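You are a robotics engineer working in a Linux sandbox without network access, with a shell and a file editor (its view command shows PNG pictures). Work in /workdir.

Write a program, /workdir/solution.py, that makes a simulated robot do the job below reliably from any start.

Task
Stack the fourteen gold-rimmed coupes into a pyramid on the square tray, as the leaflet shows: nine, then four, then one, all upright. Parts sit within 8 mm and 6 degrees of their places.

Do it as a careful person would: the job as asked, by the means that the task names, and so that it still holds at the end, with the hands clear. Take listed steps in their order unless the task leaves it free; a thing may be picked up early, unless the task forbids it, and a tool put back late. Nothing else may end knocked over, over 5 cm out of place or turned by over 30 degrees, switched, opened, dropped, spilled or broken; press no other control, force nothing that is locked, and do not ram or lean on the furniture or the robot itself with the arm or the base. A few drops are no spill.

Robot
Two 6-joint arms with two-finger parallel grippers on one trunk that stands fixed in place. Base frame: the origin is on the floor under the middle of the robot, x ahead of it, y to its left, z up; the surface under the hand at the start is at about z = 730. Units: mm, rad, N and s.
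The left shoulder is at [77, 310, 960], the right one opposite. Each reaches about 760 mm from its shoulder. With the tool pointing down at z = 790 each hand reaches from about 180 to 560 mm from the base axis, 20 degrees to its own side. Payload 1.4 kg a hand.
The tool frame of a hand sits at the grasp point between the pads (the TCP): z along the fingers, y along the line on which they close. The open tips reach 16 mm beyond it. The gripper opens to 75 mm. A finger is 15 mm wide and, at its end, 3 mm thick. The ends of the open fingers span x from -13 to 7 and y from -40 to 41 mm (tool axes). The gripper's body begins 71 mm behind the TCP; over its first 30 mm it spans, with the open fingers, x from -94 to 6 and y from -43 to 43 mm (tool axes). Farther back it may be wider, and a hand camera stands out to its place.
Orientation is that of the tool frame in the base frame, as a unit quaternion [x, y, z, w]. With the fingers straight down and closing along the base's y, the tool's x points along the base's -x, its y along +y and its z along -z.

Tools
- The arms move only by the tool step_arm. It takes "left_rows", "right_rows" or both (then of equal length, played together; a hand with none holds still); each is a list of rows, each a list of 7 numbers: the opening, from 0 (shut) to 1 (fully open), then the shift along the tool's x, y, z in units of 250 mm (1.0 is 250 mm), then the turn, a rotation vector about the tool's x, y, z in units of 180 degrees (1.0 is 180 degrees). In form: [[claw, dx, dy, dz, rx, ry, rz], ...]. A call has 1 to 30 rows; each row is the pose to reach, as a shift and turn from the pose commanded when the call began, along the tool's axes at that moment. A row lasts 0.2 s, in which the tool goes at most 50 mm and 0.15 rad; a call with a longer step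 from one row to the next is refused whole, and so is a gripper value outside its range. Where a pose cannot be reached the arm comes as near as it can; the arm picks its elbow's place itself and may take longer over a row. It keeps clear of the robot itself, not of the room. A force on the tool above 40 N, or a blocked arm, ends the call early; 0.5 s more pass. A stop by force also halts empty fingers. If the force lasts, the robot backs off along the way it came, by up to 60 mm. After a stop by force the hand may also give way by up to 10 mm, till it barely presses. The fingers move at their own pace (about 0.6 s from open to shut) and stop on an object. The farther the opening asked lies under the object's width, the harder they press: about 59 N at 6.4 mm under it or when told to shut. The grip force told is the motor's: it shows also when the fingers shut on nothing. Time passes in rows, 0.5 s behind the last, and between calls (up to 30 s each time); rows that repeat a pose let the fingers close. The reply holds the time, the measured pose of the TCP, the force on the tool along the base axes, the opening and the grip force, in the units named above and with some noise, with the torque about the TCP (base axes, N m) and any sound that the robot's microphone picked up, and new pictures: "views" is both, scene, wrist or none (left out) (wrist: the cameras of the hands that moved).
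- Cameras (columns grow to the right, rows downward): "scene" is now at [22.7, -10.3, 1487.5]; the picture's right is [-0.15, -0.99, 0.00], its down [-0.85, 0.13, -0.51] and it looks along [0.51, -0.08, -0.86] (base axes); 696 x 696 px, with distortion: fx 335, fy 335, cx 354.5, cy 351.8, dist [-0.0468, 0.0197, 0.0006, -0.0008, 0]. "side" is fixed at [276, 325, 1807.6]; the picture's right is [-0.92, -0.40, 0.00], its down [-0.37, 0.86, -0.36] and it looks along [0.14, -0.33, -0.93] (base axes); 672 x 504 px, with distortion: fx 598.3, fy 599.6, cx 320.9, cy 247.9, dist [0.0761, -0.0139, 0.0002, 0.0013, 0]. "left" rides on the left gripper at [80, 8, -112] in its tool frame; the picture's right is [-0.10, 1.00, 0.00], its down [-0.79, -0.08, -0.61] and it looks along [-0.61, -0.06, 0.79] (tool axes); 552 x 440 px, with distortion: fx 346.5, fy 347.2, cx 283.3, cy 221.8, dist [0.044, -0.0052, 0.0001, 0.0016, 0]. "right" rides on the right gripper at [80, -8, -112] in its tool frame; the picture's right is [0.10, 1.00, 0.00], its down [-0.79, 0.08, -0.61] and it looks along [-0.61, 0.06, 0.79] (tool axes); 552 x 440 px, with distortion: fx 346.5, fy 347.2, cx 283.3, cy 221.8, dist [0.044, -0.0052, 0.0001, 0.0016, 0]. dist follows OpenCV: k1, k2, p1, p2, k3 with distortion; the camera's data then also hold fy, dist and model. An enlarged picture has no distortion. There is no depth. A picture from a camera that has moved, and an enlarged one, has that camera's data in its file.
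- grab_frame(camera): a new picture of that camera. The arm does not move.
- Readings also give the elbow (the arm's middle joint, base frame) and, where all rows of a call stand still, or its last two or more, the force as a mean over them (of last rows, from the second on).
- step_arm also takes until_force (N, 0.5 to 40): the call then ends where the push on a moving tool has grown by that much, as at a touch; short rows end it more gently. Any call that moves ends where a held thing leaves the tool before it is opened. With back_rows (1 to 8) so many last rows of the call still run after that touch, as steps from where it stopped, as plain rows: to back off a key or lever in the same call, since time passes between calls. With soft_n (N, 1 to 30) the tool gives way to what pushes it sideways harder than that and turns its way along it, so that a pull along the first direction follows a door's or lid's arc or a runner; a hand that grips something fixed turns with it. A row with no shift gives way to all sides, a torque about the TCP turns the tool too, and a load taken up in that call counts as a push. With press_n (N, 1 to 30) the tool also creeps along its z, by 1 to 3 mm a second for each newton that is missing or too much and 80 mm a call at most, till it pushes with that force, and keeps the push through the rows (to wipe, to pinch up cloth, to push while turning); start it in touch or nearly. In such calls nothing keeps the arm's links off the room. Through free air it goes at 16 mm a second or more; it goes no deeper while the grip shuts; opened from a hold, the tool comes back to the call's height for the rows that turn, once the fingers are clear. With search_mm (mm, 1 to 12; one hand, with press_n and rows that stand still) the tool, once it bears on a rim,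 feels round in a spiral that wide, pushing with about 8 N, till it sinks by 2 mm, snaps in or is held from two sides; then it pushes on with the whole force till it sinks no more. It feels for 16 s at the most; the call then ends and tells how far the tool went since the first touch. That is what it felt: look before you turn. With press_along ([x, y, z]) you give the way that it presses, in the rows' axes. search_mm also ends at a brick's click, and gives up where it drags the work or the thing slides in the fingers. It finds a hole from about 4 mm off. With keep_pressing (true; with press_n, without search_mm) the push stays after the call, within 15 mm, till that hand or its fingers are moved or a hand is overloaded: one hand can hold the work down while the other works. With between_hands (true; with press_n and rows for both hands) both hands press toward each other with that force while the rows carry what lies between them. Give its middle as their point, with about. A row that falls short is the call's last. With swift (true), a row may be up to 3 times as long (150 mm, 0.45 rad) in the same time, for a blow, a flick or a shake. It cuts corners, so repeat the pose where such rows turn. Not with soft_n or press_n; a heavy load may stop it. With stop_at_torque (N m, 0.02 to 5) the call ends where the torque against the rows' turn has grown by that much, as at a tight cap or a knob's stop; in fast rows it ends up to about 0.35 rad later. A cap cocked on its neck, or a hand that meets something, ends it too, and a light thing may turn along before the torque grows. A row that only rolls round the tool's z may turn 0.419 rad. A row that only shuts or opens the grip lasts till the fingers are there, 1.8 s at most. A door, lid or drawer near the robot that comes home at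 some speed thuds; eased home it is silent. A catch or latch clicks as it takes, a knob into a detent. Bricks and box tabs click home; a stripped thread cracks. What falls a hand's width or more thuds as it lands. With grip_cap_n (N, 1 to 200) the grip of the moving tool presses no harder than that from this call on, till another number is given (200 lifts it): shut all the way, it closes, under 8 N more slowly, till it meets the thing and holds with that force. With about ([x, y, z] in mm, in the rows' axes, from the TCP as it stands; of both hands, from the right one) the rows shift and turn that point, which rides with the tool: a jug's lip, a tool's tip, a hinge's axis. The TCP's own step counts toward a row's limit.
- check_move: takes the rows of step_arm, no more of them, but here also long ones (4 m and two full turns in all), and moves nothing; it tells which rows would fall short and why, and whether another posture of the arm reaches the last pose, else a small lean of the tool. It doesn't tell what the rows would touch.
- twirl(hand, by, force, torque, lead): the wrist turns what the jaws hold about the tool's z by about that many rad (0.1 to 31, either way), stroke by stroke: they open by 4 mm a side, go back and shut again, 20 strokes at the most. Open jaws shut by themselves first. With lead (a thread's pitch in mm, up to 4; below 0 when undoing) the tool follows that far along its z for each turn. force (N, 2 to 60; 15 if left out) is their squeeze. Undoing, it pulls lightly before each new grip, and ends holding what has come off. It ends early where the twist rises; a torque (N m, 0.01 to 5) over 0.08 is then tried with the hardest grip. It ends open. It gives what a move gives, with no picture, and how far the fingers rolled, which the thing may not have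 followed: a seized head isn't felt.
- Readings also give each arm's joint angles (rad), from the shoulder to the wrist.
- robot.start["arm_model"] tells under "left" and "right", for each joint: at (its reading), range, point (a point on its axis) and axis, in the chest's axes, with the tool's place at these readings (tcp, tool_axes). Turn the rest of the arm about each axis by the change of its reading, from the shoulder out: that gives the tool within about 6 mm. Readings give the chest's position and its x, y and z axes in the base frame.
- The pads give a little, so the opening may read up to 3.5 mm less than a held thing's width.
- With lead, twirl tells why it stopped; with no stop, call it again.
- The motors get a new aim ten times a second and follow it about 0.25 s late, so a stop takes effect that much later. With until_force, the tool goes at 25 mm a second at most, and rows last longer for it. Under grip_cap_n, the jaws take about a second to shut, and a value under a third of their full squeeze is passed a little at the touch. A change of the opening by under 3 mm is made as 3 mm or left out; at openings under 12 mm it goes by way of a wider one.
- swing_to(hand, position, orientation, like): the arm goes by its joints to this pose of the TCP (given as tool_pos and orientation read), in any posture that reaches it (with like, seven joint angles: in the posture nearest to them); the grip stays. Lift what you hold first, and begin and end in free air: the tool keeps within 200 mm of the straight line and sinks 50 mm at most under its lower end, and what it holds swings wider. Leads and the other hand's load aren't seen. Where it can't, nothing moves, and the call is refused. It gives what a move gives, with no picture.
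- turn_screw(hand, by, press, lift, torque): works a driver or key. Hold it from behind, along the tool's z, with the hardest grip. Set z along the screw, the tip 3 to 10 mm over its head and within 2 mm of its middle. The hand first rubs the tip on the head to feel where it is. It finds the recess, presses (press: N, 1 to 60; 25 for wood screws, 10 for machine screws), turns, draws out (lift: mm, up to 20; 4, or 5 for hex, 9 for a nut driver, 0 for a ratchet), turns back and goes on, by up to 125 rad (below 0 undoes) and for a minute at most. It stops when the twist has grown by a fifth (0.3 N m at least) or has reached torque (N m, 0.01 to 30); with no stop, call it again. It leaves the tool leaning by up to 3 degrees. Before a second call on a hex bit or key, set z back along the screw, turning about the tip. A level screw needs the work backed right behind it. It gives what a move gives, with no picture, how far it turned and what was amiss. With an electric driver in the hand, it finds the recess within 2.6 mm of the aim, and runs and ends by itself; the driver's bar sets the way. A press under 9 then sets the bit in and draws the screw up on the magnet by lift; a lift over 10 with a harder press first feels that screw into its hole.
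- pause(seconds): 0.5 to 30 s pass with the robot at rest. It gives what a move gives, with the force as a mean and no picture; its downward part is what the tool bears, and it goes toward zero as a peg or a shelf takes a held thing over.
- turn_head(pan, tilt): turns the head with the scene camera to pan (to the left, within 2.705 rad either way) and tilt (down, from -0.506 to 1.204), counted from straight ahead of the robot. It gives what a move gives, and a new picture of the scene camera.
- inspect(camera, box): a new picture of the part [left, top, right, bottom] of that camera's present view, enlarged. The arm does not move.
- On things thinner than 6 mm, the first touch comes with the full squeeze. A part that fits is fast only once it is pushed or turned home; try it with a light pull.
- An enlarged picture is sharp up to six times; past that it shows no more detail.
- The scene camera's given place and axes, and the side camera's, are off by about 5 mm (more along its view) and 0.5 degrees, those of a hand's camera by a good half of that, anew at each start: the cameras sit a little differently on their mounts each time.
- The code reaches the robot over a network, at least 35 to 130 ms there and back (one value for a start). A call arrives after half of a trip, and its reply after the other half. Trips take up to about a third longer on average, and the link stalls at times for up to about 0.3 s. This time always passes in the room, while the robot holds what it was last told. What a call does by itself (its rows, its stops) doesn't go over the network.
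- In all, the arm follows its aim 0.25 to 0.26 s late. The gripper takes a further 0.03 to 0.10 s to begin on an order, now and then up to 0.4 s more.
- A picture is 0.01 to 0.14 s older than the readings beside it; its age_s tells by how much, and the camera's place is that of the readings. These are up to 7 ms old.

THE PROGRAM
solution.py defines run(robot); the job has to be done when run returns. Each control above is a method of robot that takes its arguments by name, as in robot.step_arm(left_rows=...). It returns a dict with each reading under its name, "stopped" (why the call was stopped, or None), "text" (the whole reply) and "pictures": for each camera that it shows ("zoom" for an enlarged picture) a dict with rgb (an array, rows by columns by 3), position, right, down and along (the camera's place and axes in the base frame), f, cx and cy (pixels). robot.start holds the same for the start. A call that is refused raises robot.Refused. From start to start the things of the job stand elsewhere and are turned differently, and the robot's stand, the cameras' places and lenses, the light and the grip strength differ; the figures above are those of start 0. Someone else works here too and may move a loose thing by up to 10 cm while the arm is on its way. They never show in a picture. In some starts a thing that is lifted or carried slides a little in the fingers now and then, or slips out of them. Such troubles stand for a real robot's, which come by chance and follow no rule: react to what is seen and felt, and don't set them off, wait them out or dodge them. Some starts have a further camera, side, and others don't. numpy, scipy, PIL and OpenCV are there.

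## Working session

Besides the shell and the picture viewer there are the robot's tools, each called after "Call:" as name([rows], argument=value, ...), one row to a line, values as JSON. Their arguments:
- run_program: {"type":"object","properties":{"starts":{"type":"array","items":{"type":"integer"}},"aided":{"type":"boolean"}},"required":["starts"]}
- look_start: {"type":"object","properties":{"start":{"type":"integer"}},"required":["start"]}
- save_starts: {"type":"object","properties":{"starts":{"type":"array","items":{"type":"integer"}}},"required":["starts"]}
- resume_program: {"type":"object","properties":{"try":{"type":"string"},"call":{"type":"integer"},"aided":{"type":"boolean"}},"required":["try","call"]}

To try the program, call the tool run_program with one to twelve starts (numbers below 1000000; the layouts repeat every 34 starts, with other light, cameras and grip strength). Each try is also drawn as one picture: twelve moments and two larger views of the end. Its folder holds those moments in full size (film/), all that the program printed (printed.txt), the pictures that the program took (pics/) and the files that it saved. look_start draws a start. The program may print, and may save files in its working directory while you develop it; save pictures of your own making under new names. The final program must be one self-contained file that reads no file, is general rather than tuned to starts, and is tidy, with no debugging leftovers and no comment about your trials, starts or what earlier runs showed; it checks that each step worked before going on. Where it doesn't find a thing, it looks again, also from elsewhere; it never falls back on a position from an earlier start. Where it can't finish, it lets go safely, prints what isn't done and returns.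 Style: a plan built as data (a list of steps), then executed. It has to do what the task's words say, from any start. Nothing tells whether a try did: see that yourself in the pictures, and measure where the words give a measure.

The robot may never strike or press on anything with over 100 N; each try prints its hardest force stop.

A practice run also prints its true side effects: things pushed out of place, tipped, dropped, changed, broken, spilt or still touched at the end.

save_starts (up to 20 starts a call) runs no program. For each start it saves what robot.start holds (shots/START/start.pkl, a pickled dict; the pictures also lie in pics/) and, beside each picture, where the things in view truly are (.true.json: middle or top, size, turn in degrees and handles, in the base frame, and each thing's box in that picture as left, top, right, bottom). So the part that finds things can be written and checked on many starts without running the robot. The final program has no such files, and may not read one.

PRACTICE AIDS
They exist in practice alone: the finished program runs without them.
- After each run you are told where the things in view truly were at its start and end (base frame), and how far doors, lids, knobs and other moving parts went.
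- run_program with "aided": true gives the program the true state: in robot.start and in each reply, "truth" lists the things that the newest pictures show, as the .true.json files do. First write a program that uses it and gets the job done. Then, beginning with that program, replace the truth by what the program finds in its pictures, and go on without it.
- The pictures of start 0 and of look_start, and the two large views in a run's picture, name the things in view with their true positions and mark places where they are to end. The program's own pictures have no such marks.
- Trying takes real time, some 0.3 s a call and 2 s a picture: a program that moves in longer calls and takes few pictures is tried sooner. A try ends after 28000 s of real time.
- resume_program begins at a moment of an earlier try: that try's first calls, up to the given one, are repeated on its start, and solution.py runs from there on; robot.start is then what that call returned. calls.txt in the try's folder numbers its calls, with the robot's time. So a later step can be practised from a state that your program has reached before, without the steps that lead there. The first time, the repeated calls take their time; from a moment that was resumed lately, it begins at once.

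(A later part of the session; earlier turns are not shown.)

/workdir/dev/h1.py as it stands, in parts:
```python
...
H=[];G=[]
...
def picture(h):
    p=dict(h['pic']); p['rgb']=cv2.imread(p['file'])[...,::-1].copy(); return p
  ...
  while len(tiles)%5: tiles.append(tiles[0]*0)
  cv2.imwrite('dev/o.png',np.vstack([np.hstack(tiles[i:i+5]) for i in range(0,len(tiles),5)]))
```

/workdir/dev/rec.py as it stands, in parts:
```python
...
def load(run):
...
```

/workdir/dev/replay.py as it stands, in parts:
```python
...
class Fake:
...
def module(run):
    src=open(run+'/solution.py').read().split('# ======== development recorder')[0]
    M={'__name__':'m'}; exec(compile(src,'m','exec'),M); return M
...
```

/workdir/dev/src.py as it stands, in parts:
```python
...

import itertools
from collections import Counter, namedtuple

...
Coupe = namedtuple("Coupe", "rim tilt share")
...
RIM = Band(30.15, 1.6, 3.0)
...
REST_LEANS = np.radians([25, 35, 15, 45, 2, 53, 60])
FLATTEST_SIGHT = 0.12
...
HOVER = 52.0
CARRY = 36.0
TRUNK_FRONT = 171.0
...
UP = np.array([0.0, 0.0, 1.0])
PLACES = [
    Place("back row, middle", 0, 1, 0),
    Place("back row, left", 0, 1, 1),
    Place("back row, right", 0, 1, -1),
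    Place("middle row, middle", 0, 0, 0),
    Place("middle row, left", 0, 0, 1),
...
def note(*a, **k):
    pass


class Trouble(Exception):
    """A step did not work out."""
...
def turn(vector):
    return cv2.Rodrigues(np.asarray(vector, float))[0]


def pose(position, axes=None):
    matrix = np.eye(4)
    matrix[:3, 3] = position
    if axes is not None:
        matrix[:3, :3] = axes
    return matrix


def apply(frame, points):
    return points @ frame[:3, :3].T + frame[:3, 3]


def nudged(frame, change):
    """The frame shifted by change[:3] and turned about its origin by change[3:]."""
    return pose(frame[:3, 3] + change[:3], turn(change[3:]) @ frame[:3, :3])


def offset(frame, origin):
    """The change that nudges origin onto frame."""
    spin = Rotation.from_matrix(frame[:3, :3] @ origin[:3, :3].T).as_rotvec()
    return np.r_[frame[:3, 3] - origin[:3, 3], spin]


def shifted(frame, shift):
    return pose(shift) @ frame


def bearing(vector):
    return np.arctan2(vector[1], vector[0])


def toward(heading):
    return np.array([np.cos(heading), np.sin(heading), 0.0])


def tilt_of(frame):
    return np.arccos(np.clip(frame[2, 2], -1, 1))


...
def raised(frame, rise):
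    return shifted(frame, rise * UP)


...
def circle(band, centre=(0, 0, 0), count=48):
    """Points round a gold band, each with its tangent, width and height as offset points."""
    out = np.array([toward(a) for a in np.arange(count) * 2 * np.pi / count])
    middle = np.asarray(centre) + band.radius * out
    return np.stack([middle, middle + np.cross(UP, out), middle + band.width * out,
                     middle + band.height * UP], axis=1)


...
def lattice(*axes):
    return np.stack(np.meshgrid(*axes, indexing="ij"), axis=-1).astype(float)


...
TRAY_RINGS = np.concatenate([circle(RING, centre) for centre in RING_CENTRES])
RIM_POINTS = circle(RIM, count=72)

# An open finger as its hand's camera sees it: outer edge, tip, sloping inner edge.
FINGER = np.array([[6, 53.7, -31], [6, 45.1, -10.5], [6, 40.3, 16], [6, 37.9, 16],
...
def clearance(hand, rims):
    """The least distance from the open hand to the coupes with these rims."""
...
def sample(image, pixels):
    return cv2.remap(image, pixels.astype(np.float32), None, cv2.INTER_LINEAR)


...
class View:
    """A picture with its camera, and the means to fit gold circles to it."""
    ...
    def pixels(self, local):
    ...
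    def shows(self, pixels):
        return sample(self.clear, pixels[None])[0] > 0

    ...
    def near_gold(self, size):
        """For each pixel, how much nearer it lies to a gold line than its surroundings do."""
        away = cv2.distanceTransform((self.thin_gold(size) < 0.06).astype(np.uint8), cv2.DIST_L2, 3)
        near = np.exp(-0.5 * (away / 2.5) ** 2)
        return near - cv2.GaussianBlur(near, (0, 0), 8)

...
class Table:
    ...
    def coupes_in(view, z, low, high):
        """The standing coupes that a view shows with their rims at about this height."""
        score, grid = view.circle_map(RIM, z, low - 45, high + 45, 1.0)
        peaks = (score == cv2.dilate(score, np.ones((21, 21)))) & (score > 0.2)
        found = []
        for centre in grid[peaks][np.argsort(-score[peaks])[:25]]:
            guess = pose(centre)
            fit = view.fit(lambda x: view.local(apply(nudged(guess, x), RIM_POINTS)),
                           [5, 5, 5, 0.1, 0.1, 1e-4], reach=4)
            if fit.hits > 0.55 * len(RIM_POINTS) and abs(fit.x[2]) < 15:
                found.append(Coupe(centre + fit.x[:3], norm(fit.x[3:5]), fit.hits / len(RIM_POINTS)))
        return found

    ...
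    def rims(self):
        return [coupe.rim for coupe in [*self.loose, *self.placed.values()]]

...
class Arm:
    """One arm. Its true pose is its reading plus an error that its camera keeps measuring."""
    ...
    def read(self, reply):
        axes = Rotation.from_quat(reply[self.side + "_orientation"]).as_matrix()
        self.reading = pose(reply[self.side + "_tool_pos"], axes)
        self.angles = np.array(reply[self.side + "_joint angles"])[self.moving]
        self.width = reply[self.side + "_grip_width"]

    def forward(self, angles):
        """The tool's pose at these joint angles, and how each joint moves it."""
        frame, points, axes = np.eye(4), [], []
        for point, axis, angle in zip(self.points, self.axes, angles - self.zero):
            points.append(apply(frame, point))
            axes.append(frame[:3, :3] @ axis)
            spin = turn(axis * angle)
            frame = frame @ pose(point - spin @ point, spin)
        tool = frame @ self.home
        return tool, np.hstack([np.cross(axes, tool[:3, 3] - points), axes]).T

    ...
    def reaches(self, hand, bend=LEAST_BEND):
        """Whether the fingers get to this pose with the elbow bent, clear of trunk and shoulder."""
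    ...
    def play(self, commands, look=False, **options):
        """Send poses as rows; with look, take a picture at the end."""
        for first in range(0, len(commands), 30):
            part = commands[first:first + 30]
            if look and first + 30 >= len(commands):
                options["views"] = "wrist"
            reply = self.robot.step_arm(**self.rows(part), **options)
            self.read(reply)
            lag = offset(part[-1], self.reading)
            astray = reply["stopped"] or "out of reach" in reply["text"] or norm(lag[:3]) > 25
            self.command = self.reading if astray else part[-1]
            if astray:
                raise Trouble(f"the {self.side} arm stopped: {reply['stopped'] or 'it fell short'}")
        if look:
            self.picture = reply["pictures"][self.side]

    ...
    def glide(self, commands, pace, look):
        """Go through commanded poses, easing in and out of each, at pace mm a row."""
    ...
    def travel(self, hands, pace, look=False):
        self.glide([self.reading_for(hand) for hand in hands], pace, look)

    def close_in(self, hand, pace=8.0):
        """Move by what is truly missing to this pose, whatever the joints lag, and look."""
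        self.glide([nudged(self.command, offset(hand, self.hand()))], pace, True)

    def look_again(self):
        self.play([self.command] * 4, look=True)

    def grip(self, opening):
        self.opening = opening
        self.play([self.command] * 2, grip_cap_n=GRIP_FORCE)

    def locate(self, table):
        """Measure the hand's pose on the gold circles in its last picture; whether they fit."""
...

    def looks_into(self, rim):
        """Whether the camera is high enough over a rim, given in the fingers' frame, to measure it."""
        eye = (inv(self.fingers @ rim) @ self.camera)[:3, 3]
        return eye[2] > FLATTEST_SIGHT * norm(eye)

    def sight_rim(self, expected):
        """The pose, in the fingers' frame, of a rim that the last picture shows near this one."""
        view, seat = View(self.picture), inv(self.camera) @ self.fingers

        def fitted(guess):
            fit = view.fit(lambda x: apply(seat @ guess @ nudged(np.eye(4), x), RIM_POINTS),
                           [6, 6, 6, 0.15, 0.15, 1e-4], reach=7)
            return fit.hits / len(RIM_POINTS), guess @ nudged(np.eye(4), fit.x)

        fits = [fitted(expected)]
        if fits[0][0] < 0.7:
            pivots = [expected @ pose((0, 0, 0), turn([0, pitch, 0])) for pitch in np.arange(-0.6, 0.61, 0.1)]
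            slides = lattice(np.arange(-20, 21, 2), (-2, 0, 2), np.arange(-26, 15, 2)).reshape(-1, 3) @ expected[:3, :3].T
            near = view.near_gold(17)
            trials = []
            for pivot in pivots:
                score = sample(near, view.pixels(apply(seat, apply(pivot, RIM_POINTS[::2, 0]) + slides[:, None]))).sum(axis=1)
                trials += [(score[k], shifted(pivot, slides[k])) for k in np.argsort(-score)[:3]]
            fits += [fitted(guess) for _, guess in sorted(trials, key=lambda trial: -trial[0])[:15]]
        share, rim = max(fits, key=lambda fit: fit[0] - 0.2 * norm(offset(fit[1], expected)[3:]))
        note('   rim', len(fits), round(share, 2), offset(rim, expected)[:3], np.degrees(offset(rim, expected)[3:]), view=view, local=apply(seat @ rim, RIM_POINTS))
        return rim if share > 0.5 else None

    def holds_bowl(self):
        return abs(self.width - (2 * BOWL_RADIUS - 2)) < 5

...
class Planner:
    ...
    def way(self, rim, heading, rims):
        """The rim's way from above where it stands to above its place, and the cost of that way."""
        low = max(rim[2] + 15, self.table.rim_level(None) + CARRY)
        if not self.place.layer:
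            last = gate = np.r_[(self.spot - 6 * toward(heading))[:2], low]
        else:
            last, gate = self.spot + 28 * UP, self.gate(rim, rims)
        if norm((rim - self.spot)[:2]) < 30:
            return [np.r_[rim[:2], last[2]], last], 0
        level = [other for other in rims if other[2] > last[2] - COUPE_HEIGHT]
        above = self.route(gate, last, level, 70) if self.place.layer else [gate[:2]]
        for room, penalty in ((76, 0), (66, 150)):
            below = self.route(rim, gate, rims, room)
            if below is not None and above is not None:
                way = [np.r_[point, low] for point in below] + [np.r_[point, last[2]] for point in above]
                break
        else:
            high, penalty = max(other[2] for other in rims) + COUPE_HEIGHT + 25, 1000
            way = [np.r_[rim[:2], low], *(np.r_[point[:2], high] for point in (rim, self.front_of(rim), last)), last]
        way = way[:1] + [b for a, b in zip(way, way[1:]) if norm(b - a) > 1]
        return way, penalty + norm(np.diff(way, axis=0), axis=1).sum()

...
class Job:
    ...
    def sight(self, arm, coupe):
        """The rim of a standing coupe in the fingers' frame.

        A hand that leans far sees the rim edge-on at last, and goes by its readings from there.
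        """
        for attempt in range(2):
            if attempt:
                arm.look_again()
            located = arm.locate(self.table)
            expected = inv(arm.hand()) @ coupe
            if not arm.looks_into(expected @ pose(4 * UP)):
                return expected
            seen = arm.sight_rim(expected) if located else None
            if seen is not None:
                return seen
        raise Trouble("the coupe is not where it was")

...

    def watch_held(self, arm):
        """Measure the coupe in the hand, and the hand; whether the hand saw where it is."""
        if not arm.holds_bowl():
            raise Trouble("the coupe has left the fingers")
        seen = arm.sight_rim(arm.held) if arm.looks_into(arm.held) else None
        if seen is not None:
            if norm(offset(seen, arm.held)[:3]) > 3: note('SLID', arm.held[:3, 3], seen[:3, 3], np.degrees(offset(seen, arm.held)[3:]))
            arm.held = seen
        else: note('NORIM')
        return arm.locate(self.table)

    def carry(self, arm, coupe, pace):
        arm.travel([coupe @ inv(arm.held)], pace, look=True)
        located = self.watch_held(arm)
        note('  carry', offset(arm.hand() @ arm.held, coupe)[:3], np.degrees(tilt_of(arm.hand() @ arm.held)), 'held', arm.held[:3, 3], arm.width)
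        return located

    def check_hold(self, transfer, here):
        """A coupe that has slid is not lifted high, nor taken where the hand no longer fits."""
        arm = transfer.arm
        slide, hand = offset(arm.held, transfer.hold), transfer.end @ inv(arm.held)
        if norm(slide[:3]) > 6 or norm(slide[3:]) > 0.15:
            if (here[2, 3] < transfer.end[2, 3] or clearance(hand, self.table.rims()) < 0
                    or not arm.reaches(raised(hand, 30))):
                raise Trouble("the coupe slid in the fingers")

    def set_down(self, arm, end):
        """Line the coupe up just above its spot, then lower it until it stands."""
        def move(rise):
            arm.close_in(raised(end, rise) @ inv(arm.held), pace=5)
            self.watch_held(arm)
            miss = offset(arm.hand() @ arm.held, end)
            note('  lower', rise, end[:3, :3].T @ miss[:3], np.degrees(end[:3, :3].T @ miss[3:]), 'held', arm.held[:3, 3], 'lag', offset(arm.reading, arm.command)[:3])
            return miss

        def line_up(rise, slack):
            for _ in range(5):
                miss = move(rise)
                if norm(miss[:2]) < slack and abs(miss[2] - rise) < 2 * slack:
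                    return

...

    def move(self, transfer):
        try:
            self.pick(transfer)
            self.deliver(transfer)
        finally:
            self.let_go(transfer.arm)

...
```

```bash
cd /workdir && cat dev/replay.py; cat dev/h2.py; cat dev/rec.py; cat dev/build.sh; cat dev/plan_sim.py; cat dev/score.py
```

```text
"""replay a recorded run through its own solution.py; dump the inputs of every sight_rim call"""
import sys,pickle,os,io,contextlib; sys.path.insert(0,'/workdir/dev')
from rec import *
class Done(BaseException): pass
class Fake:
    Refused=type('Refused',(Exception,),{})
    def __init__(s,calls): s.c=calls; s.k=0; s.start=full(calls[0])
    def __getattr__(s,name):
        def f(**k):
            s.k+=1
            if s.k>=len(s.c) or s.c[s.k][0]!=name: raise Done((s.k,name))
            return full(s.c[s.k])
        return f
def module(run):
    src=open(run+'/solution.py').read().split('# ======== development recorder')[0]
    M={'__name__':'m'}; exec(compile(src,'m','exec'),M); return M
if __name__=='__main__':
  for run in sys.argv[1:]:
    M=module(run); R=Fake(load(run)); out=[]; jobs=[]; ghosts=[]
    oi=M['Job'].__init__
    def init(s,r): oi(s,r); jobs.append(s)
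    M['Job'].__init__=init
    ow=M['Job'].watch_held
    def wh(s,arm):
        before=arm.held; r=ow(s,arm)
        out.append(dict(run=run,k=R.k,pic={a:b for a,b in arm.picture.items() if a!='rgb'},camera=arm.camera,fingers=arm.fingers,before=before,after=arm.held,hand=arm.hand(),rims=s.table.rims(),width=arm.width))
        return r
    M['Job'].watch_held=wh
    oa=M['Table'].add
    def add(s,c,layer):
        n=len(s.loose); oa(s,c,layer)
        if len(s.loose)>n: ghosts.append((R.k,tuple(s.loose[-1]),M['apply'](np.linalg.inv(s.tray),s.loose[-1].rim)))
    M['Table'].add=add
    try:
        with contextlib.redirect_stdout(io.StringIO()): M['run'](R)
    except Done as e: print('diverged',e)
    pickle.dump((out,ghosts),open(run+'/held.pkl','wb')); print(run,R.k,len(R.c)-1,len(out),flush=True)
from h1 import *
import sys
part=int(sys.argv[1]); rng=np.random.default_rng(part); out=[]
def local(v,seat,guess):
    fit=v.fit(lambda x: apply(seat@guess@nudged(np.eye(4),x),RIM_POINTS),[4,4,4,.06,.06,1e-4],reach=7)
    rim=guess@nudged(np.eye(4),fit.x); eye=inv(seat@rim)[:3,3]
    near=RIM_POINTS[RIM_POINTS[:,0]@eye>0.6*RIM.radius*norm(eye[:2]),0]
    g=sample(v.gold,v.pixels(apply(seat@rim,near))[None])[0]
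    return fit.hits/72,norm(fit.x[:3]),norm(fit.x[3:]),eye[2]/norm(eye),np.percentile(g,10),np.median(g)
for i,h in enumerate(H):
    if i%2!=part: continue
    v=View(picture(h)); seat=inv(h['camera'])@h['fingers']
    bad=h['before'][0,3]<-20
    if bad:
        if 'start18' in h['run']: out.append((i,2,*local(v,seat,inv(grip_pose(np.zeros(3),0,np.radians(30))))))
        continue
    slid=norm(offset(h['after'],h['before'])[:3])>6 and not (h['k']==189 and 'start20' in h['run'])
    out.append((i,2*slid,*local(v,seat,h['before'])))
    out.append((i,1,*local(v,seat,h['before']@pose(UP*rng.uniform(8,30)))))
np.save(f'dev/h2_{part}.npy',np.array(out))
import pickle,glob,numpy as np,cv2,os
def load(run):
    calls=pickle.load(open(run+'/calls.pkl','rb'))
    files=sorted(glob.glob(run+'/pics/*.png'),key=lambda f:(int(os.path.basename(f).split('_')[0]),f))
    by={}
    for f in files: by.setdefault(os.path.basename(f)[:-4].split('_')[1],[]).append(f)
    for name,k,r in calls:
        if isinstance(r,dict):
            for c,p in r['pictures'].items():
                p['file']=by[c].pop(0) if by.get(c) else None
    return calls
def pic(call,cam=None):
    P=call[2]['pictures']; p=dict(P[cam] if cam else next(iter(P.values())))
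    p['rgb']=cv2.imread(p['file'])[...,::-1].copy(); return p
def full(call):
    r=dict(call[2]); r['pictures']={c:pic(call,c) for c in r['pictures']}; return r
cd /workdir; cat dev/src.py dev/wrap.py > solution.py; python3 -c "import ast;ast.parse(open('solution.py').read())"
import sys,pickle,time; sys.path.insert(0,'dev')
import src; from src import *; from lay import layout
np.set_printoptions(precision=0,suppress=True,linewidth=220)
def proxy(self,hands):
    for h in between(hands,20):
        P=apply(self.reading_for(h),HAND_POINTS)
        if np.any((P[:,0]<163)&(P[:,2]<864)): return False
        if h[2,3]<990 and norm((P-self.shoulder)[:,:2],axis=1).min()<66: return False
    return True
Arm.can_travel=proxy
def sim(s,move=None,pitch=0):
    class R: start=pickle.load(open(f'shots/{s}/start.pkl','rb'))
    tray,P,th=layout(s); job=Job(R); T=job.table
    for a in job.arms.values(): a.error[-2]=pitch; a.error[-6]=-abs(pitch)*80
    if move: P=move(P,tray)
    T.tray=upright([*tray['centre'][:2],735],np.radians((tray['yaw']+45)%90-45)); T.loose=[Coupe(np.r_[p[:2],T.rim_level(None)],0,1) for p in P]
    out=[];t=time.time()
    for pl in PLACES:
      for k in range(4):
        try: tr=job.choose(pl)
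        except Trouble as e: out.append('FAIL '+pl.name+str([c.rim[:2] for c in T.loose])); break
        rim=tr.start[:3,3]; T.forget(rim); L=round(180-np.degrees(tilt_of(tr.hold)))
        hi=max(w[2,3] for w in tr.way)>tr.end[2,3]+50
        out.append(f"{tr.arm.side[0].upper()}{norm((rim-tr.arm.shoulder)[:2]):.0f}/{L}/{min(clearance(tr.start@inv(tr.hold),T.rims()),14):.0f}/{min(clearance(tr.end@inv(tr.hold),T.rims()),14):.0f}".replace('/14','/')+('HIGH' if hi else '')+('X' if job.side_of(rim)!=tr.arm.side else ''))
        if norm(tr.end[:3,3]-T.spot(pl))<1: T.placed[pl]=Coupe(T.spot(pl),0,1); break
        out[-1]+='RELAY'; T.loose.append(Coupe(tr.end[:3,3],0,1))
      if pl not in T.placed: break
    print(s,' '.join(out),round(time.time()-t),flush=True)
if __name__=='__main__':
  for s in map(int,sys.argv[2:]): sim(s,pitch=float(sys.argv[1]))
import sys,re,numpy as np
for d in sys.argv[1:]:
    L=[l for l in open(d+'/log.txt') if 'survey' in l][-1]; P=np.array(eval(L.split('placed')[1]))
    print(d,len(P),'max',np.hypot(P[:,0],P[:,1]).max().round(1),'tilt',P[:,2].max())
```

```bash
cd /workdir && cp dev/src.py dev/src_v3.py && python - <<'E'
s=open('dev/src.py').read()
a=s.index('    def sight_rim(self, expected):'); b=s.index('    def holds_bowl(self):')
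s=s[:a]+'''    def fit_rim(self, view, guess):
        """How much shows of a rim near a guess in the fingers' frame, and its pose.

        Nothing can hide the arc that faces the camera, so a fit with gaps there is false.
        """
        seat = inv(self.camera) @ self.fingers @ guess
        fit = view.fit(lambda x: apply(seat @ nudged(np.eye(4), x), RIM_POINTS),
                       [4, 4, 4, 0.06, 0.06, 1e-4], reach=7)
        change = nudged(np.eye(4), fit.x)
        gold = sample(view.gold, view.pixels(apply(seat @ change, NEAR_ARC))[None]) > 0.12
        return (gold.mean() > 0.85) * fit.hits / len(RIM_POINTS), guess @ change

    def likely_holds(self, view, count):
        """Poses into which the coupe may have slid or swung, that lay its rim on gold."""
        seat, near = inv(self.camera) @ self.fingers, view.near_gold(21)
        centres = lattice(np.arange(-24, 15, 2), (-3, 0, 3), np.arange(-22, 25, 2)).reshape(-1, 3)
        trials = []
        for swing in np.arange(-1.0, 1.01, 0.1):
            axes = turn([0, swing, 0]) @ self.held[:3, :3]
            points = RIM_POINTS[::2, 0] @ axes.T + centres[:, None]
            score = sample(near, view.pixels(apply(seat, points))).mean(axis=1) - 0.1 * abs(swing)
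            trials += [(score[k], pose(centres[k], axes)) for k in np.argsort(-score)[:3]]
        return [rim for _, rim in sorted(trials, key=lambda trial: -trial[0])[:count]]

    def track_held(self):
        """Measure the coupe between the fingers in the last picture; whether it shows."""
        view = View(self.picture)
        share, rim = self.fit_rim(view, self.held)
        if share < 0.7:
            other = max((self.fit_rim(view, guess) for guess in self.likely_holds(view, 18)),
                        key=lambda fit: fit[0] - 0.2 * norm(offset(fit[1], self.held)[3:]))
            if other[0] > share + 0.2:
                share, rim = other
        steep = self.sight_angle(rim) > 0.2
        note('   held', round(share, 2), offset(rim, self.held)[:3], np.degrees(offset(rim, self.held)[3:]), round(self.sight_angle(rim), 2), share=share, rim=rim)
        if share < (0.5 if steep else 0.3):
            return False
        if steep or norm(offset(rim, self.held)[:3]) > 4:
            self.held = rim
        return True

'''+s[b:]
a=s.index('    def looks_into(self, rim):'); b=s.index('    def fit_rim(')
s=s[:a]+'''    def sight_angle(self, rim):
        """How steeply the camera looks into a rim that is given in the fingers' frame."""
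        eye = (inv(self.fingers @ rim) @ self.camera)[:3, 3]
        return np.arcsin(eye[2] / norm(eye))

'''+s[b:]
s=s.replace('''RIM_POINTS = circle(RIM, count=72)
''','''RIM_POINTS = circle(RIM, count=72)
NEAR_ARC = RIM_POINTS[RIM_POINTS[:, 0, 0] < -0.6 * RIM.radius, 0]
''')
open('dev/src.py','w').write(s)
E
cat > dev/h4.py <<'E'
from h1 import *
import src,sys,time
part=int(sys.argv[1]); last={}
src.note=lambda *a,**k: last.update(k)
arm=Arm.__new__(Arm); out=[]; prev=None; t=time.time()
runs=sorted({h['run'] for h in H})[part::2]
for i,h in enumerate(H):
    if h['run'] not in runs: continue
    if prev is None or not np.allclose(prev['after'],h['before']): arm.held=h['before']
    prev=h; arm.camera,arm.fingers,arm.picture=h['camera'],h['fingers'],picture(h)
    b=arm.held; ok=arm.track_held(); d=offset(last['rim'],b)
    out.append(dict(i=i,ok=ok,before=b,rim=last['rim'],held=arm.held,share=last['share'],ang=arm.sight_angle(last['rim'])))
    if not ok or norm(d[:3])>3.5 or norm(d[3:])>0.07:
        print(i,h['run'][5:],h['k'],ok,round(last['share'],2),b[:3,3].round(1),last['rim'][:3,3].round(1),np.degrees(d[3:]).round(1),round(out[-1]['ang'],2),h['width'])
pickle.dump(out,open(f'dev/h4_{part}.pkl','wb')); print(len(out),time.time()-t)
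E
(python dev/h4.py 0 > dev/a0.txt & python dev/h4.py 1 > dev/a1.txt; wait; cat dev/a0.txt dev/a1.txt)
```

```text
75 008_start0 236 True 0.97 [-9.9 -0.4 -6.9] [ 1.2 -0.1 18.8] [-0.2 -0.4  0.1] 0.6 58.8
227 008_start19 121 True 1.0 [-8.2 -0.6 -8.7] [-5.6 -0.  -1.1] [-0.5 -0.   0.1] 0.66 60.9
462 011_start1 175 True 0.97 [-9.5 -0.1 -7.6] [-11.9   0.1 -10.3] [ 0.  -0.2 -0. ] 0.39 59.6
1118 015_start18 78 True 0.93 [-9.5 -1.4 -9.8] [-7.1 -0.1 -3.6] [-0.3 -1.9  0.1] 0.49 60.5
1165 015_start18 192 True 0.81 [-11.4  -0.1  -9.1] [ 3.6 -0.1 21.6] [-1.5 48.   2.2] -0.29 59.1
1166 015_start18 194 True 0.57 [ 3.6 -0.1 21.6] [ 6.6  0.3 21.1] [-0.1 26.  -0.1] -0.73 59.1
1167 015_start18 195 True 0.68 [ 3.6 -0.1 21.6] [-20.9   0.2   7.8] [ -0.9 -27.3   1.6] -0.0 59.1
1170 015_start18 198 True 0.56 [-20.9   0.2   7.8] [-23.7  -1.    5.6] [ 3.6 -1.1 -4.2] -0.0 59.1
1171 015_start18 199 True 0.67 [-20.9   0.2   7.8] [-23.9   0.8   5.4] [ 4.5 -1.1 -5.3] -0.0 59.1
1172 015_start18 200 True 0.79 [-20.9   0.2   7.8] [-19.3   4.3  -8.8] [ 4.2 -3.5 -4.8] -0.0 59.1
1176 015_start18 255 True 0.97 [-8.4 -0.9 -6.5] [-11.7   0.3  -9.4] [ 0.1 -0.2 -0.1] 0.34 58.8
1188 015_start18 292 True 0.71 [-10.9   0.  -10.1] [-10.5  -0.1 -10.7] [-0.4 -4.3  0.2] 0.49 58.5
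1193 015_start18 420 True 0.81 [-9.7 -1.5 -5.8] [ 6.6  0.5 11.4] [ 0.  -1.4 -0. ] 0.15 58.8
1204 015_start18 432 True 0.54 [ 6.6  0.5 11.4] [ 5.9 -0.2 11.9] [ 0.2  4.1 -0.2] 0.08 58.8
1205 015_start18 433 True 0.42 [ 6.6  0.5 11.4] [ 6.3 -1.7 11.5] [ 1.   5.3 -1.2] 0.06 58.8
1206 015_start18 510 True 0.61 [-14.   -0.3  -6. ] [-22.4   3.7  -0.1] [-0.8 -4.7  0.8] 0.0 59.1
1669 015_start5 212 True 0.93 [-8.3 -0.3 -7.2] [-3.7 -0.   1.6] [ 0.4 -1.1 -0.2] 0.42 60.9
1682 015_start5 250 True 0.94 [-8.   0.3 -7.6] [-10.7  -0.3 -10.6] [-0.1 -0.3  0. ] 0.4 60.3
864 28.82537579536438
628 011_start19 295 True 0.96 [-11.3  -0.3  -8.3] [ 4.   0.1 17.9] [ 0.4 -0.9 -0.2] 0.56 59.1
838 011_start3 215 True 0.67 [-10.3  -0.4 -11. ] [-14.    0.4  -7.9] [ 0.5 -2.3 -0.3] 0.32 60.4
1220 015_start20 60 True 0.75 [-11.6   0.4  -8.2] [-10.    0.1 -11.3] [ 0.6 -1.2 -0.5] 0.13 60.2
1221 015_start20 61 True 0.71 [-11.6   0.4  -8.2] [ -9.8   0.1 -11.6] [ 0.7 -1.2 -0.6] 0.13 60.2
1224 015_start20 64 True 0.74 [-11.6   0.4  -8.2] [ -9.8   0.  -11.5] [ 0.7 -1.2 -0.6] 0.13 60.2
1227 015_start20 67 True 0.69 [-11.6   0.4  -8.2] [ -9.9  -0.3 -11.4] [ 0.6 -1.3 -0.5] 0.14 60.2
1282 015_start20 194 True 0.64 [-12.8  -0.3  -8.9] [-11.5   0.  -10.5] [ 0.1  5.2 -0. ] 0.11 60.5
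1284 015_start20 197 True 0.82 [-14.3   0.   -7.7] [ -8.5   0.2 -11.3] [ -0.1 -19.1   0.1] 0.56 60.2
1301 015_start20 370 True 0.82 [-10.2  -1.2  -7.6] [-6.5  0.3 -6.8] [-0.1  0.7  0.1] 0.15 59.9
1319 015_start20 509 True 0.99 [-10.7  -0.6  -8.2] [-5.8  0.1 16.1] [ 0.2  2.9 -0. ] 0.49 59.1
1726 015_start7 80 True 0.93 [-9.8 -0.1 -8. ] [-12.4   0.1 -10.3] [-0.2 -0.3  0.1] 0.4 58.7
1728 015_start7 82 True 0.83 [-12.3   0.2 -10.4] [-12.1   0.  -11.4] [-0.1 -4.6  0. ] 0.47 58.4
950 30.07422924041748
```

```bash
cd /workdir && cat > dev/h5.py <<'E'
from h1 import *
import sys
O={o['i']:o for k in (0,1) for o in pickle.load(open(f'dev/h4_{k}.pkl','rb'))}
tiles=[]
for i in map(int,sys.argv[1:]):
    h=H[i]; v=View(picture(h)); im=np.clip(v.rgb[...,::-1]*1.3,0,255).astype(np.uint8).copy()
    for p in v.pixels(apply(inv(h['camera'])@h['fingers']@O[i]['rim'],RIM_POINTS[::3,0])): cv2.circle(im,tuple(np.rint(p).astype(int).tolist()),1,(0,255,0),-1)
    im=im[20:330,130:430].copy(); cv2.putText(im,f"{i} {h['run'][5:]}:{h['k']}",(2,12),0,0.45,(0,255,255)); tiles.append(im)
while len(tiles)%5: tiles.append(tiles[0]*0)
cv2.imwrite('dev/o.png',np.vstack([np.hstack(tiles[i:i+5]) for i in range(0,len(tiles),5)]))
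E
python dev/h5.py 1164 1165 1166 1167 1172 1206 838 1281 1282 1284
```

```text
(no output)
```

View /workdir/dev/o.png

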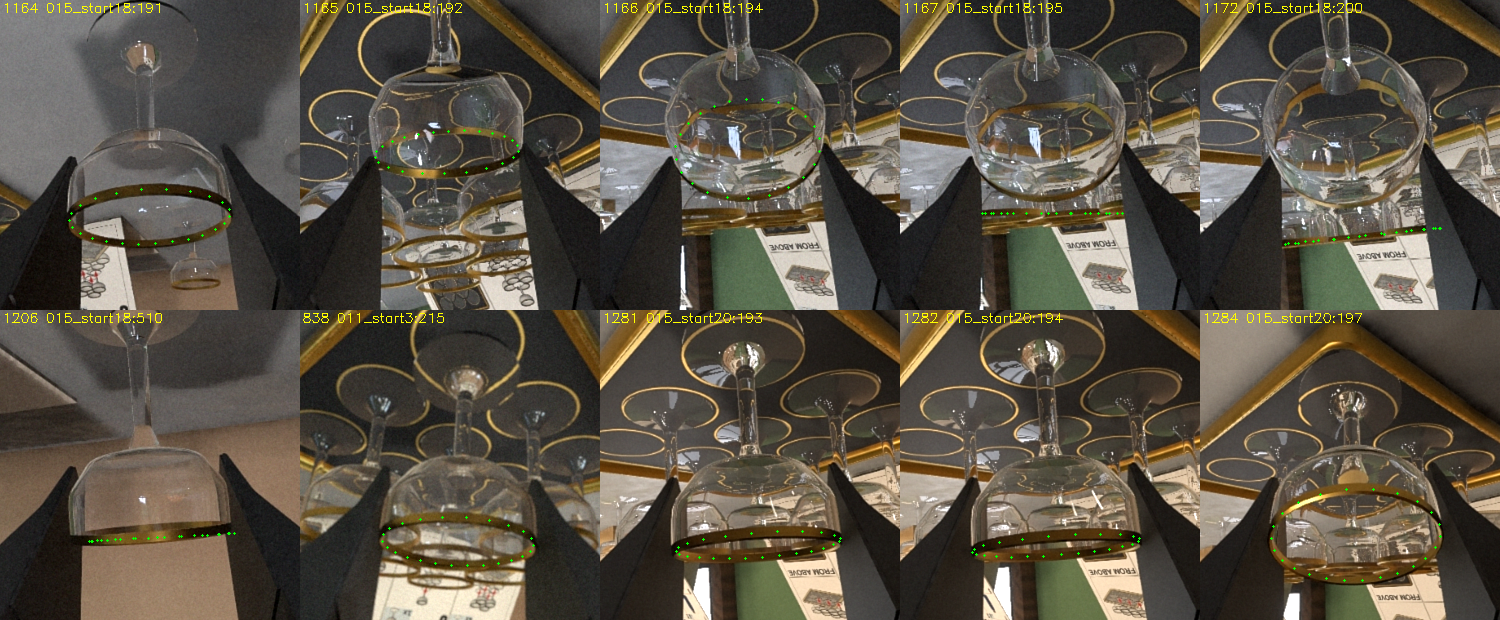

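```bash
cd /workdir && python - <<'E'
import glob,re,numpy as np
np.set_printoptions(precision=1,suppress=True,linewidth=200)
D={}
for f in glob.glob('runs/01[15]_*/log.txt'):
    for l in open(f):
        if ' lower ' in l:
            rise=l.split('lower')[1].split()[0]; v=[np.array(x.split(),float) for x in re.findall(r'\[([-\d. e]+)\]',l)]
            D.setdefault(rise,[]).append(np.r_[v[0],v[-1]])
        if ' carry ' in l:
            v=[np.array(x.split(),float) for x in re.findall(r'\[([-\d. e]+)\]',l)]; D.setdefault('carry',[]).append(np.r_[v[0],v[0]])
q=[0,1,5,25,50,75,95,99,100]
for k,a in D.items():
    a=np.array(a); print(k,len(a),'missz',np.percentile(a[:,2],q),'lagz',np.percentile(a[:,5],q),'lag',np.percentile(np.linalg.norm(a[:,3:],axis=1),[50,95,99,100]))
E
sed -n '580,600p' runs/015_start18/log.txt | cut -c1-170; python - <<'E'
import sys; sys.path.insert(0,'/workdir/dev')
from rec import *
c=load('/workdir/runs/015_start18')
for k in (508,509): print(c[k][1]['left_rows'][-1], c[k][2]['text'][:700])
E
```

```text
carry 620 missz [-36.2 -15.6  -9.4  -6.3  -3.7  -2.3  -0.7   0.1   1.8] lagz [-36.2 -15.6  -9.4  -6.3  -3.7  -2.3  -0.7   0.1   1.8] lag [ 5.2 10.4 18.9 36.3]
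16 271 missz [10.1 12.3 13.9 15.3 16.1 17.  18.7 21.8 22.9] lagz [-11.1  -7.9  -4.4  -2.1  -1.2  -0.4   1.1   4.2  18.5] lag [ 3.8  7.  13.  24.2]
4.5 486 missz [-0.9 -0.2  1.   2.8  3.9  5.5  8.2 11.3 17.9] lagz [-9.5 -8.4 -6.9 -3.  -1.   0.3  1.7  5.6 14.6] lag [ 2.9  8.1  9.7 18.8]
-1 193 missz [-0.6 -0.5 -0.4 -0.1  0.5  1.4  3.4  5.   5.7] lagz [-7.7 -6.3 -4.1 -1.1  0.2  1.1  2.   2.4 13.4] lag [ 2.5  5.4  7.8 13.6]
0 39 missz [-2.4 -1.6 -0.3 -0.1  0.4  1.5  3.1  3.4  3.4] lagz [-4.8 -4.4 -3.2 -1.2 -0.1  0.7  1.7  7.6 11.2] lag [ 2.5  5.   9.  11.2]
[513 720s] NORIM
[513 720s]   lower 4.5 [0.48 0.12 4.87] [ 0.01 -0.09  0.09] held [-14.    -0.3   -5.99] lag [0.93 1.22 9.59]
[514 721s] NORIM
[514 721s]   lower -1 [ 0.56 -0.23  2.81] [ 0.01 -0.08  0.09] held [-14.    -0.3   -5.99] lag [ 1.44  0.87 13.45]
[515 723s] NORIM
[515 723s]   lower 0 [-0.5  -0.26 -2.38] [ 0.07 -0.07 -0.  ] held [-14.    -0.3   -5.99] lag [ 0.89  0.65 11.16]
[520 734s] view_tray 0.41 [ 0.04 -0.04]
[527 734s] survey loose 4 placed [(2.5, 1.8, 0.7, 0.76), (1.6, 1.3, 1.2, 0.78), (2.8, -1.7, 1.5, 0.74), (-2.2, 1.7, 0.3, 1.0), (-0.2, 1.5, 0.2, 0.97), (-0.6, -1.4, 0.3, 0
[531 741s] view_tray 0.4 [-1.95  1.63]
[533 741s] survey loose 5 placed [(1.5, 1.8, 1.3, 0.83), (1.9, 1.2, 1.0, 0.78), (2.2, -1.6, 1.3, 0.81), (-2.3, 1.6, 0.2, 0.97), (-0.3, 1.4, 0.4, 0.99), (-0.9, -1.3, 0.2, 
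[533 741s] TROUBLE set a coupe: second layer, back left the left arm stopped: it fell short
[0.0, 9.094947017729283e-16, -2.2737367544323206e-16, -1.7053025658242405e-16, 1.5449174622467097e-18, 8.834874115176436e-18, -2.300435958548477e-18] clock: 710.2
left_tool_pos: [709.1, 206.3, 787.6]
left_orientation: [0.074, 0.908, -0.015, 0.412]
left_ft_force: [-0.1, 0.8, 0.7]
left_mean force: [-3.07, 0.39, 0.67]
left_wrist_torque: [0.01, 0.01, 0.01]
left_grip_width: 59.1
left_gripper_force: 21.0
left_joint angles: [0.152, 1.19, 0.0, 0.937, 0.166, 1.597, -0.021]
left_elbow: [321.8, 260.2, 1058.1]
right_tool_pos: [145.9, -514.0, 984.0]
right_orientation: [0.567, 0.806, -0.081, 0.146]
right_ft_force: [0.1, 0.4, -0.7]
right_mean force: [-0.16, 0.7, -0.67]
right_wrist_torque: [-0.03, -0.01, -0.02]
right_grip_width: 74.5
right_gripper_force: 0.1
right_joint angles: [-1.215, -0.302, 0.0, 2.059, 1.049, 1.541, 0.017]
right_elbow: [39.9, -245.0,
[0.0, -0.025835624450332034, -0.008997794672892951, -0.07348178280170342, 0.002920214906105122, 0.016985214910557125, -0.001391212657900868] clock: 712.0
left_tool_pos: [695.7, 205.1, 790.3]
left_orientation: [0.076, 0.923, -0.014, 0.377]
left_ft_force: [-10.5, 1.5, 0.2]
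left_wrist_torque: [-0.06, -0.1, -0.01]
left_grip_width: 59.1
left_gripper_force: 21.7
left_joint angles: [0.157, 1.176, 0.0, 0.911, 0.281, 1.599, -0.019]
left_elbow: [319.9, 258.9, 1061.9]
right_tool_pos: [146.0, -514.0, 984.1]
right_orientation: [0.567, 0.806, -0.081, 0.146]
right_ft_force: [-0.2, 0.3, -0.2]
right_wrist_torque: [-0.01, -0.01, 0.02]
right_grip_width: 74.5
right_gripper_force: 0.0
right_joint angles: [-1.215, -0.302, 0.0, 2.059, 1.049, 1.541, 0.017]
right_elbow: [39.9, -245.0, 1212.0]
left joints allow a turn about the tool's z of: [2.094, -2.094
```

```bash
cd /workdir && python - <<'E'
s=open('dev/src.py').read()
def rep(a,b,n=1):
    global s
    assert s.count(a)==n,(a,s.count(a)); s=s.replace(a,b)
rep('CARRY = 36.0','CARRY = 52.0')
rep('''            if fit.hits > 0.55 * len(RIM_POINTS) and abs(fit.x[2]) < 15:
                found.append(Coupe(centre + fit.x[:3], norm(fit.x[3:5]), fit.hits / len(RIM_POINTS)))
''','''            coupe = Coupe(centre + fit.x[:3], norm(fit.x[3:5]), fit.hits / len(RIM_POINTS))
            if abs(fit.x[2]) < 15 and coupe.share > (0.55 if coupe.tilt < 0.05 else 0.8):
                found.append(coupe)
''')
rep('''            lag = offset(part[-1], self.reading)
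            astray = reply["stopped"] or "out of reach" in reply["text"] or norm(lag[:3]) > 25
            self.command = self.reading if astray else part[-1]
            if astray:
''','''            cut_short = reply["stopped"] or "out of reach" in reply["text"]
            self.command = self.reading if cut_short else part[-1]
            if cut_short or norm(self.lag() - 12 * UP) > 32:
''')
rep('''    def forward(self, angles):''','''    def lag(self):
        """How far the soft joints leave the tool behind its command."""
        return (self.command - self.reading)[:3, 3]

    def forward(self, angles):''')
rep('''        return [rim for _, rim in sorted(trials, key=lambda trial: -trial[0])[:count]]

    def track_held''','''        trials.sort(key=lambda trial: -trial[0])
        return [rim for _, rim in trials if abs(self.sight_angle(rim)) > 0.08][:count]

    def track_held''')
a=s.index('    def track_held(self):'); b=s.index('    def holds_bowl(self):')
s=s[:a]+'''    def track_held(self):
        """Measure the coupe between the fingers in the last picture; whether it shows.

        A rim seen edge-on tells no more than its height.
        """
        view = View(self.picture)
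        share, rim = self.fit_rim(view, self.held)
        if share < 0.7:
            fits = [self.fit_rim(view, guess) for guess in self.likely_holds(view, 18)]
            fits = [fit for fit in fits if fit[0] > share + 0.2 and abs(self.sight_angle(fit[1])) > 0.05]
            share, rim = max(fits, key=lambda fit: fit[0] - 0.2 * tilt_of(inv(self.held) @ fit[1]),
                             default=(share, rim))
        note('   held', round(share, 2), offset(rim, self.held)[:3], np.degrees(offset(rim, self.held)[3:]), round(self.sight_angle(rim), 2), share=share, rim=rim)
        if norm(offset(rim, self.held)[:3]) > 5 or norm(offset(rim, self.held)[3:]) > 0.1: note('SLID', share, self.held[:3, 3], rim[:3, 3], np.degrees(offset(rim, self.held)[3:]))
        edge_on = abs(self.sight_angle(rim)) < FLATTEST_SIGHT
        if share < (0.3 if edge_on else 0.5):
            note('NORIM', share)
            return False
        self.held = self.held @ pose((inv(self.held) @ rim)[2, 3] * UP) if edge_on else rim
        return True

'''+s[b:]
rep('self.spot + 28 * UP','self.spot + 42 * UP')
rep('''            if not arm.looks_into(expected @ pose(4 * UP)):
                return expected
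            seen = arm.sight_rim(expected) if located else None
            if seen is not None:
                return seen
''','''            if arm.sight_angle(expected @ pose(4 * UP)) < FLATTEST_SIGHT:
                return expected
            share, seen = arm.fit_rim(View(arm.picture), expected)
            note('   rim', round(share, 2), offset(seen, expected)[:3], np.degrees(offset(seen, expected)[3:]))
            if located and share > 0.5:
                return seen
''')
a=s.index('    def watch_held(self, arm):'); b=s.index('    def move(self, transfer):')
s=s[:a]+'''    def watch_held(self, arm):
        """Measure the coupe in the fingers and the hand in the room; whether both showed."""
        if not arm.holds_bowl():
            raise Trouble("the coupe has left the fingers")
        return all([arm.track_held(), arm.locate(self.table)])

    def carry(self, transfer, coupe, pace):
        """Bring the held rim to a point of its way, with the hand leaning as planned."""
        arm = transfer.arm
        hold = pose(arm.held[:3, 3], transfer.hold[:3, :3])
        arm.travel([raised(coupe, max(arm.lag()[2], 0)) @ inv(hold)], pace, look=True)
        seen = self.watch_held(arm)
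        note('  carry', offset(arm.hand() @ arm.held, coupe)[:3], np.degrees(tilt_of(arm.hand() @ arm.held)), 'held', arm.held[:3, 3], arm.width)
        return seen

    def check_hold(self, transfer, here):
        """A coupe that has slid is not lifted high, nor taken where the hand no longer fits."""
        arm = transfer.arm
        slide, hand = offset(arm.held, transfer.hold), transfer.end @ inv(arm.held)
        if norm(slide[3:]) > 0.25:
            raise Trouble("the coupe swung in the fingers")
        if norm(slide[:3]) > 8 or norm(slide[3:]) > 0.15:
            if (here[2, 3] < transfer.end[2, 3] or clearance(hand, self.table.rims()) < 0
                    or not arm.reaches(raised(hand, 30))):
                raise Trouble("the coupe slid in the fingers")

    def set_down(self, arm, end):
        """Line the coupe up just above its spot, then lower it until it stands."""
        def move(rise):
            arm.close_in(raised(end, rise) @ inv(arm.held), pace=5)
            self.watch_held(arm)
            miss = offset(arm.hand() @ arm.held, end)
            note('  lower', rise, end[:3, :3].T @ miss[:3], np.degrees(end[:3, :3].T @ miss[3:]), 'held', arm.held[:3, 3], 'lag', offset(arm.reading, arm.command)[:3])
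            return miss

        def line_up(rise, slack):
            for _ in range(5):
                miss = move(rise)
                if norm(miss[:2]) < slack and abs(miss[2] - rise) < 2 * slack:
                    return

        line_up(16, 2.2)
        for _ in range(3):
            line_up(4.5, 1.2)
            miss = move(-1)
            if miss[2] > 2:
                miss = move(0)
            if norm(miss[:2]) < 2.6 and miss[2] < 3:
                return
        if norm(miss[:3]) > 7:
            raise Trouble("the coupe does not come to stand")

    @staticmethod
    def let_go(arm):
        """Open the fingers and draw them up, clear of the bowls."""
        if arm.opening < 1:
            arm.grip(1.0 if arm.width > 15 else 0.25)
        arm.held = None
        back = toward(bearing(arm.hand()[:3, 0]))
        arm.glide([shifted(arm.command, HOVER * UP + 5 * back)], 12, False)
        arm.opening = 1.0

    def put_back(self, transfer, passed):
        """Retrace the way, and stand the coupe where it stood, as upright as the hand can get it."""
        arm = transfer.arm
        while len(passed) > 1:
            self.carry(transfer, passed.pop(), 20)
        self.carry(transfer, transfer.way[0], 20)
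        swing = offset(transfer.start @ inv(transfer.hold) @ arm.held, transfer.start)[3:]
        for part in np.linspace(0, 1, 6):
            end = nudged(transfer.start, np.r_[0, 0, 0, part * swing])
            hand = end @ inv(arm.held)
            if (np.pi - tilt_of(hand) < max(REST_LEANS) and arm.reaches(raised(hand, 16))
                    and clearance(hand, self.table.rims()) > 0):
                break
        self.set_down(arm, end)

    def deliver(self, transfer):
        """Carry the held coupe to its place; if that fails, put it back."""
        arm, passed = transfer.arm, []
        try:
            for coupe in transfer.way:
                seen = self.carry(transfer, coupe, 26 if passed else 14)
                passed.append(coupe)
                self.check_hold(transfer, coupe)
            if transfer.place in PLACES and not seen:
                arm.look_again()
                if not self.watch_held(arm):
                    raise Trouble("the hand camera does not show the coupe over its place")
            self.set_down(arm, transfer.end)
        except Trouble as trouble:
            note('TROUBLE deliver', trouble, arm.width)
            for _ in range(3):
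                with contextlib.suppress(Trouble):
                    if arm.holds_bowl():
                        self.put_back(transfer, passed)
                    break
            raise

'''+s[b:]
rep('import itertools\n','import contextlib\nimport itertools\n')
open('dev/src.py','w').write(s)
E
(python dev/h4.py 0 > dev/a0.txt & python dev/h4.py 1 > dev/a1.txt; wait; cat dev/a0.txt dev/a1.txt)
cat > dev/h6.py <<'E'
# standing rims: old result vs new local fit
import sys,io,contextlib; sys.path.insert(0,'/workdir/dev')
from replay import *
import src
S=[]
for run in sys.argv[1:]:
    M=module(run); R=Fake(load(run)); o=M['Arm'].sight_rim; out=[]
    def sr(a,exp):
        r=o(a,exp)
        if a.held is None:
            b=src.Arm.__new__(src.Arm); b.camera,b.fingers=a.camera,a.fingers
            sh,rim=b.fit_rim(src.View(a.picture),exp); S.append(sh)
            if sh<0.62 or r is None or src.norm((r-rim)[:3,3])>1: out.append((run,R.k,round(sh,2),None if r is None else (r-exp)[:3,3].round(1),(rim-exp)[:3,3].round(1)))
        return r
    M['Arm'].sight_rim=sr
    try:
        with contextlib.redirect_stdout(io.StringIO()): M['run'](R)
    except Done as e: print('diverged',e)
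    for x in out: print(*x)
print(len(S),np.percentile(S,[0,1,5,50]))
E
(timeout 500 python dev/h6.py runs/015_start{4,20,24} > dev/a0.txt & timeout 500 python dev/h6.py runs/015_start{7,10,11} > dev/a1.txt; wait; cat dev/a0.txt dev/a1.txt)
```

```text
8 008_start0 66 True 0.78 [-10.1  -1.1  -9. ] [-8.   0.4 -4.9] [-2.5 47.5  3. ] -0.41 60.2
75 008_start0 236 True 0.97 [-9.9 -0.4 -6.9] [ 1.2 -0.1 18.8] [-0.2 -0.4  0.1] 0.6 58.8
227 008_start19 121 True 1.0 [-8.2 -0.6 -8.7] [-5.6 -0.  -1.1] [-0.5 -0.   0.1] 0.66 60.9
462 011_start1 175 True 0.97 [-9.5 -0.1 -7.6] [-11.9   0.1 -10.3] [ 0.  -0.2 -0. ] 0.39 59.6
1118 015_start18 78 True 0.93 [-9.5 -1.4 -9.8] [-7.1 -0.1 -3.6] [-0.3 -1.9  0.1] 0.49 60.5
1165 015_start18 192 True 0.81 [-11.4  -0.1  -9.1] [ 3.6 -0.1 21.6] [-1.5 48.   2.2] -0.29 59.1
1166 015_start18 194 True 0.57 [ 3.6 -0.1 21.6] [ 6.6  0.3 21.1] [-0.1 26.  -0.1] -0.73 59.1
1167 015_start18 195 False 0.46 [ 6.6  0.3 21.1] [ 5.2 -0.3 21.7] [ 0.4 -2.2  1.4] -0.7 59.1
1168 015_start18 196 False 0.47 [ 6.6  0.3 21.1] [ 5.   0.2 22. ] [ 0.  -1.6 -0.2] -0.71 59.1
1169 015_start18 197 False 0.43 [ 6.6  0.3 21.1] [ 6.9  0.5 19.8] [-0.1 -0.6 -0.5] -0.72 59.1
1170 015_start18 198 True 0.54 [ 6.6  0.3 21.1] [ 7.6  0.4 20.1] [-0.3  6.1  0.1] -0.83 59.1
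1172 015_start18 200 True 0.56 [ 7.5  0.4 20.4] [ 5.9  0.4 27.5] [ -0.4 -28.   -2.9] -0.35 59.1
1173 015_start18 201 True 0.5 [ 5.9  0.4 27.5] [ 2.8 -0.1 29.9] [-0.1 -1.3  0.7] -0.34 59.1
1174 015_start18 202 False 0.0 [ 2.8 -0.1 29.9] [ 0.8 -0.3 31.5] [ 0.1 -0.5 -0.4] -0.34 59.1
1175 015_start18 203 False 0.43 [ 2.8 -0.1 29.9] [ 0.8 -0.2 31.8] [ 0.  -0.5 -0. ] -0.34 59.1
1176 015_start18 255 True 0.97 [-8.4 -0.9 -6.5] [-11.7   0.3  -9.4] [ 0.1 -0.2 -0.1] 0.34 58.8
1188 015_start18 292 True 0.71 [-10.9   0.  -10.1] [-10.5  -0.1 -10.7] [-0.4 -4.3  0.2] 0.49 58.5
1193 015_start18 420 True 0.81 [-9.7 -1.5 -5.8] [ 6.6  0.5 11.4] [ 0.  -1.4 -0. ] 0.15 58.8
1205 015_start18 433 True 0.4 [ 6.5  0.3 11.2] [ 6.6 -1.9 11.1] [ 0.9  4.4 -1.2] 0.06 58.8
1206 015_start18 510 True 0.42 [-14.   -0.3  -6. ] [-24.2   2.2   6.1] [ 0.4  0.9 -0.6] -0.08 59.1
1207 015_start18 511 True 0.31 [-14.6  -0.3  -6.5] [-22.    7.9   1.9] [ 1.1 -7.3 -1.1] 0.06 59.1
1208 015_start18 512 True 0.5 [-15.2  -0.3  -6.9] [-15.7  -0.3  -7.4] [-0.8 -4.7  1. ] 0.0 59.1
1209 015_start18 513 True 0.44 [-15.8  -0.3  -7.3] [-15.8  -0.3  -7.4] [-0.7 -4.6  1. ] 0.0 59.1
1210 015_start18 514 True 0.4 [-15.8  -0.3  -7.4] [-15.7  -0.3  -7.3] [-0.5 -4.5  0.7] -0.0 59.1
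1211 015_start18 515 True 0.36 [-15.7  -0.3  -7.3] [-15.9  -0.3  -7.4] [-0.8 -4.7  1. ] 0.0 59.1
1669 015_start5 212 True 0.93 [-8.3 -0.3 -7.2] [-3.7 -0.   1.6] [ 0.4 -1.1 -0.2] 0.42 60.9
1682 015_start5 250 True 0.94 [-8.   0.3 -7.6] [-10.7  -0.3 -10.6] [-0.1 -0.3  0. ] 0.4 60.3
864 33.651434898376465
628 011_start19 295 True 0.96 [-11.3  -0.3  -8.3] [ 4.   0.1 17.9] [ 0.4 -0.9 -0.2] 0.56 59.1
838 011_start3 215 True 0.67 [-10.3  -0.4 -11. ] [-14.    0.4  -7.9] [ 0.5 -2.3 -0.3] 0.32 60.4
1284 015_start20 197 True 0.82 [-14.4   0.   -7.6] [ -8.5   0.2 -11.4] [ -0.1 -19.1   0.1] 0.56 60.2
1301 015_start20 370 True 0.82 [-10.2  -1.2  -7.6] [-6.5  0.3 -6.8] [-0.1  0.7  0.1] 0.15 59.9
1319 015_start20 509 True 0.99 [-10.7  -0.6  -8.2] [-5.8  0.1 16.1] [ 0.2  2.9 -0. ] 0.49 59.1
1726 015_start7 80 True 0.93 [-9.8 -0.1 -8. ] [-12.4   0.1 -10.3] [-0.2 -0.3  0.1] 0.4 58.7
1728 015_start7 82 True 0.83 [-12.3   0.2 -10.4] [-12.1   0.  -11.4] [-0.1 -4.6  0. ] 0.47 58.4
950 35.090747117996216
runs/015_start4 144 0.0 None [ 0.3 -3.4  0.6]
runs/015_start4 145 0.0 None [ 0.3 -3.4  0.6]
156 [0.         0.45833333 0.90277778 0.95833333]
180 [0.81944444 0.83333333 0.875      0.97222222]
```

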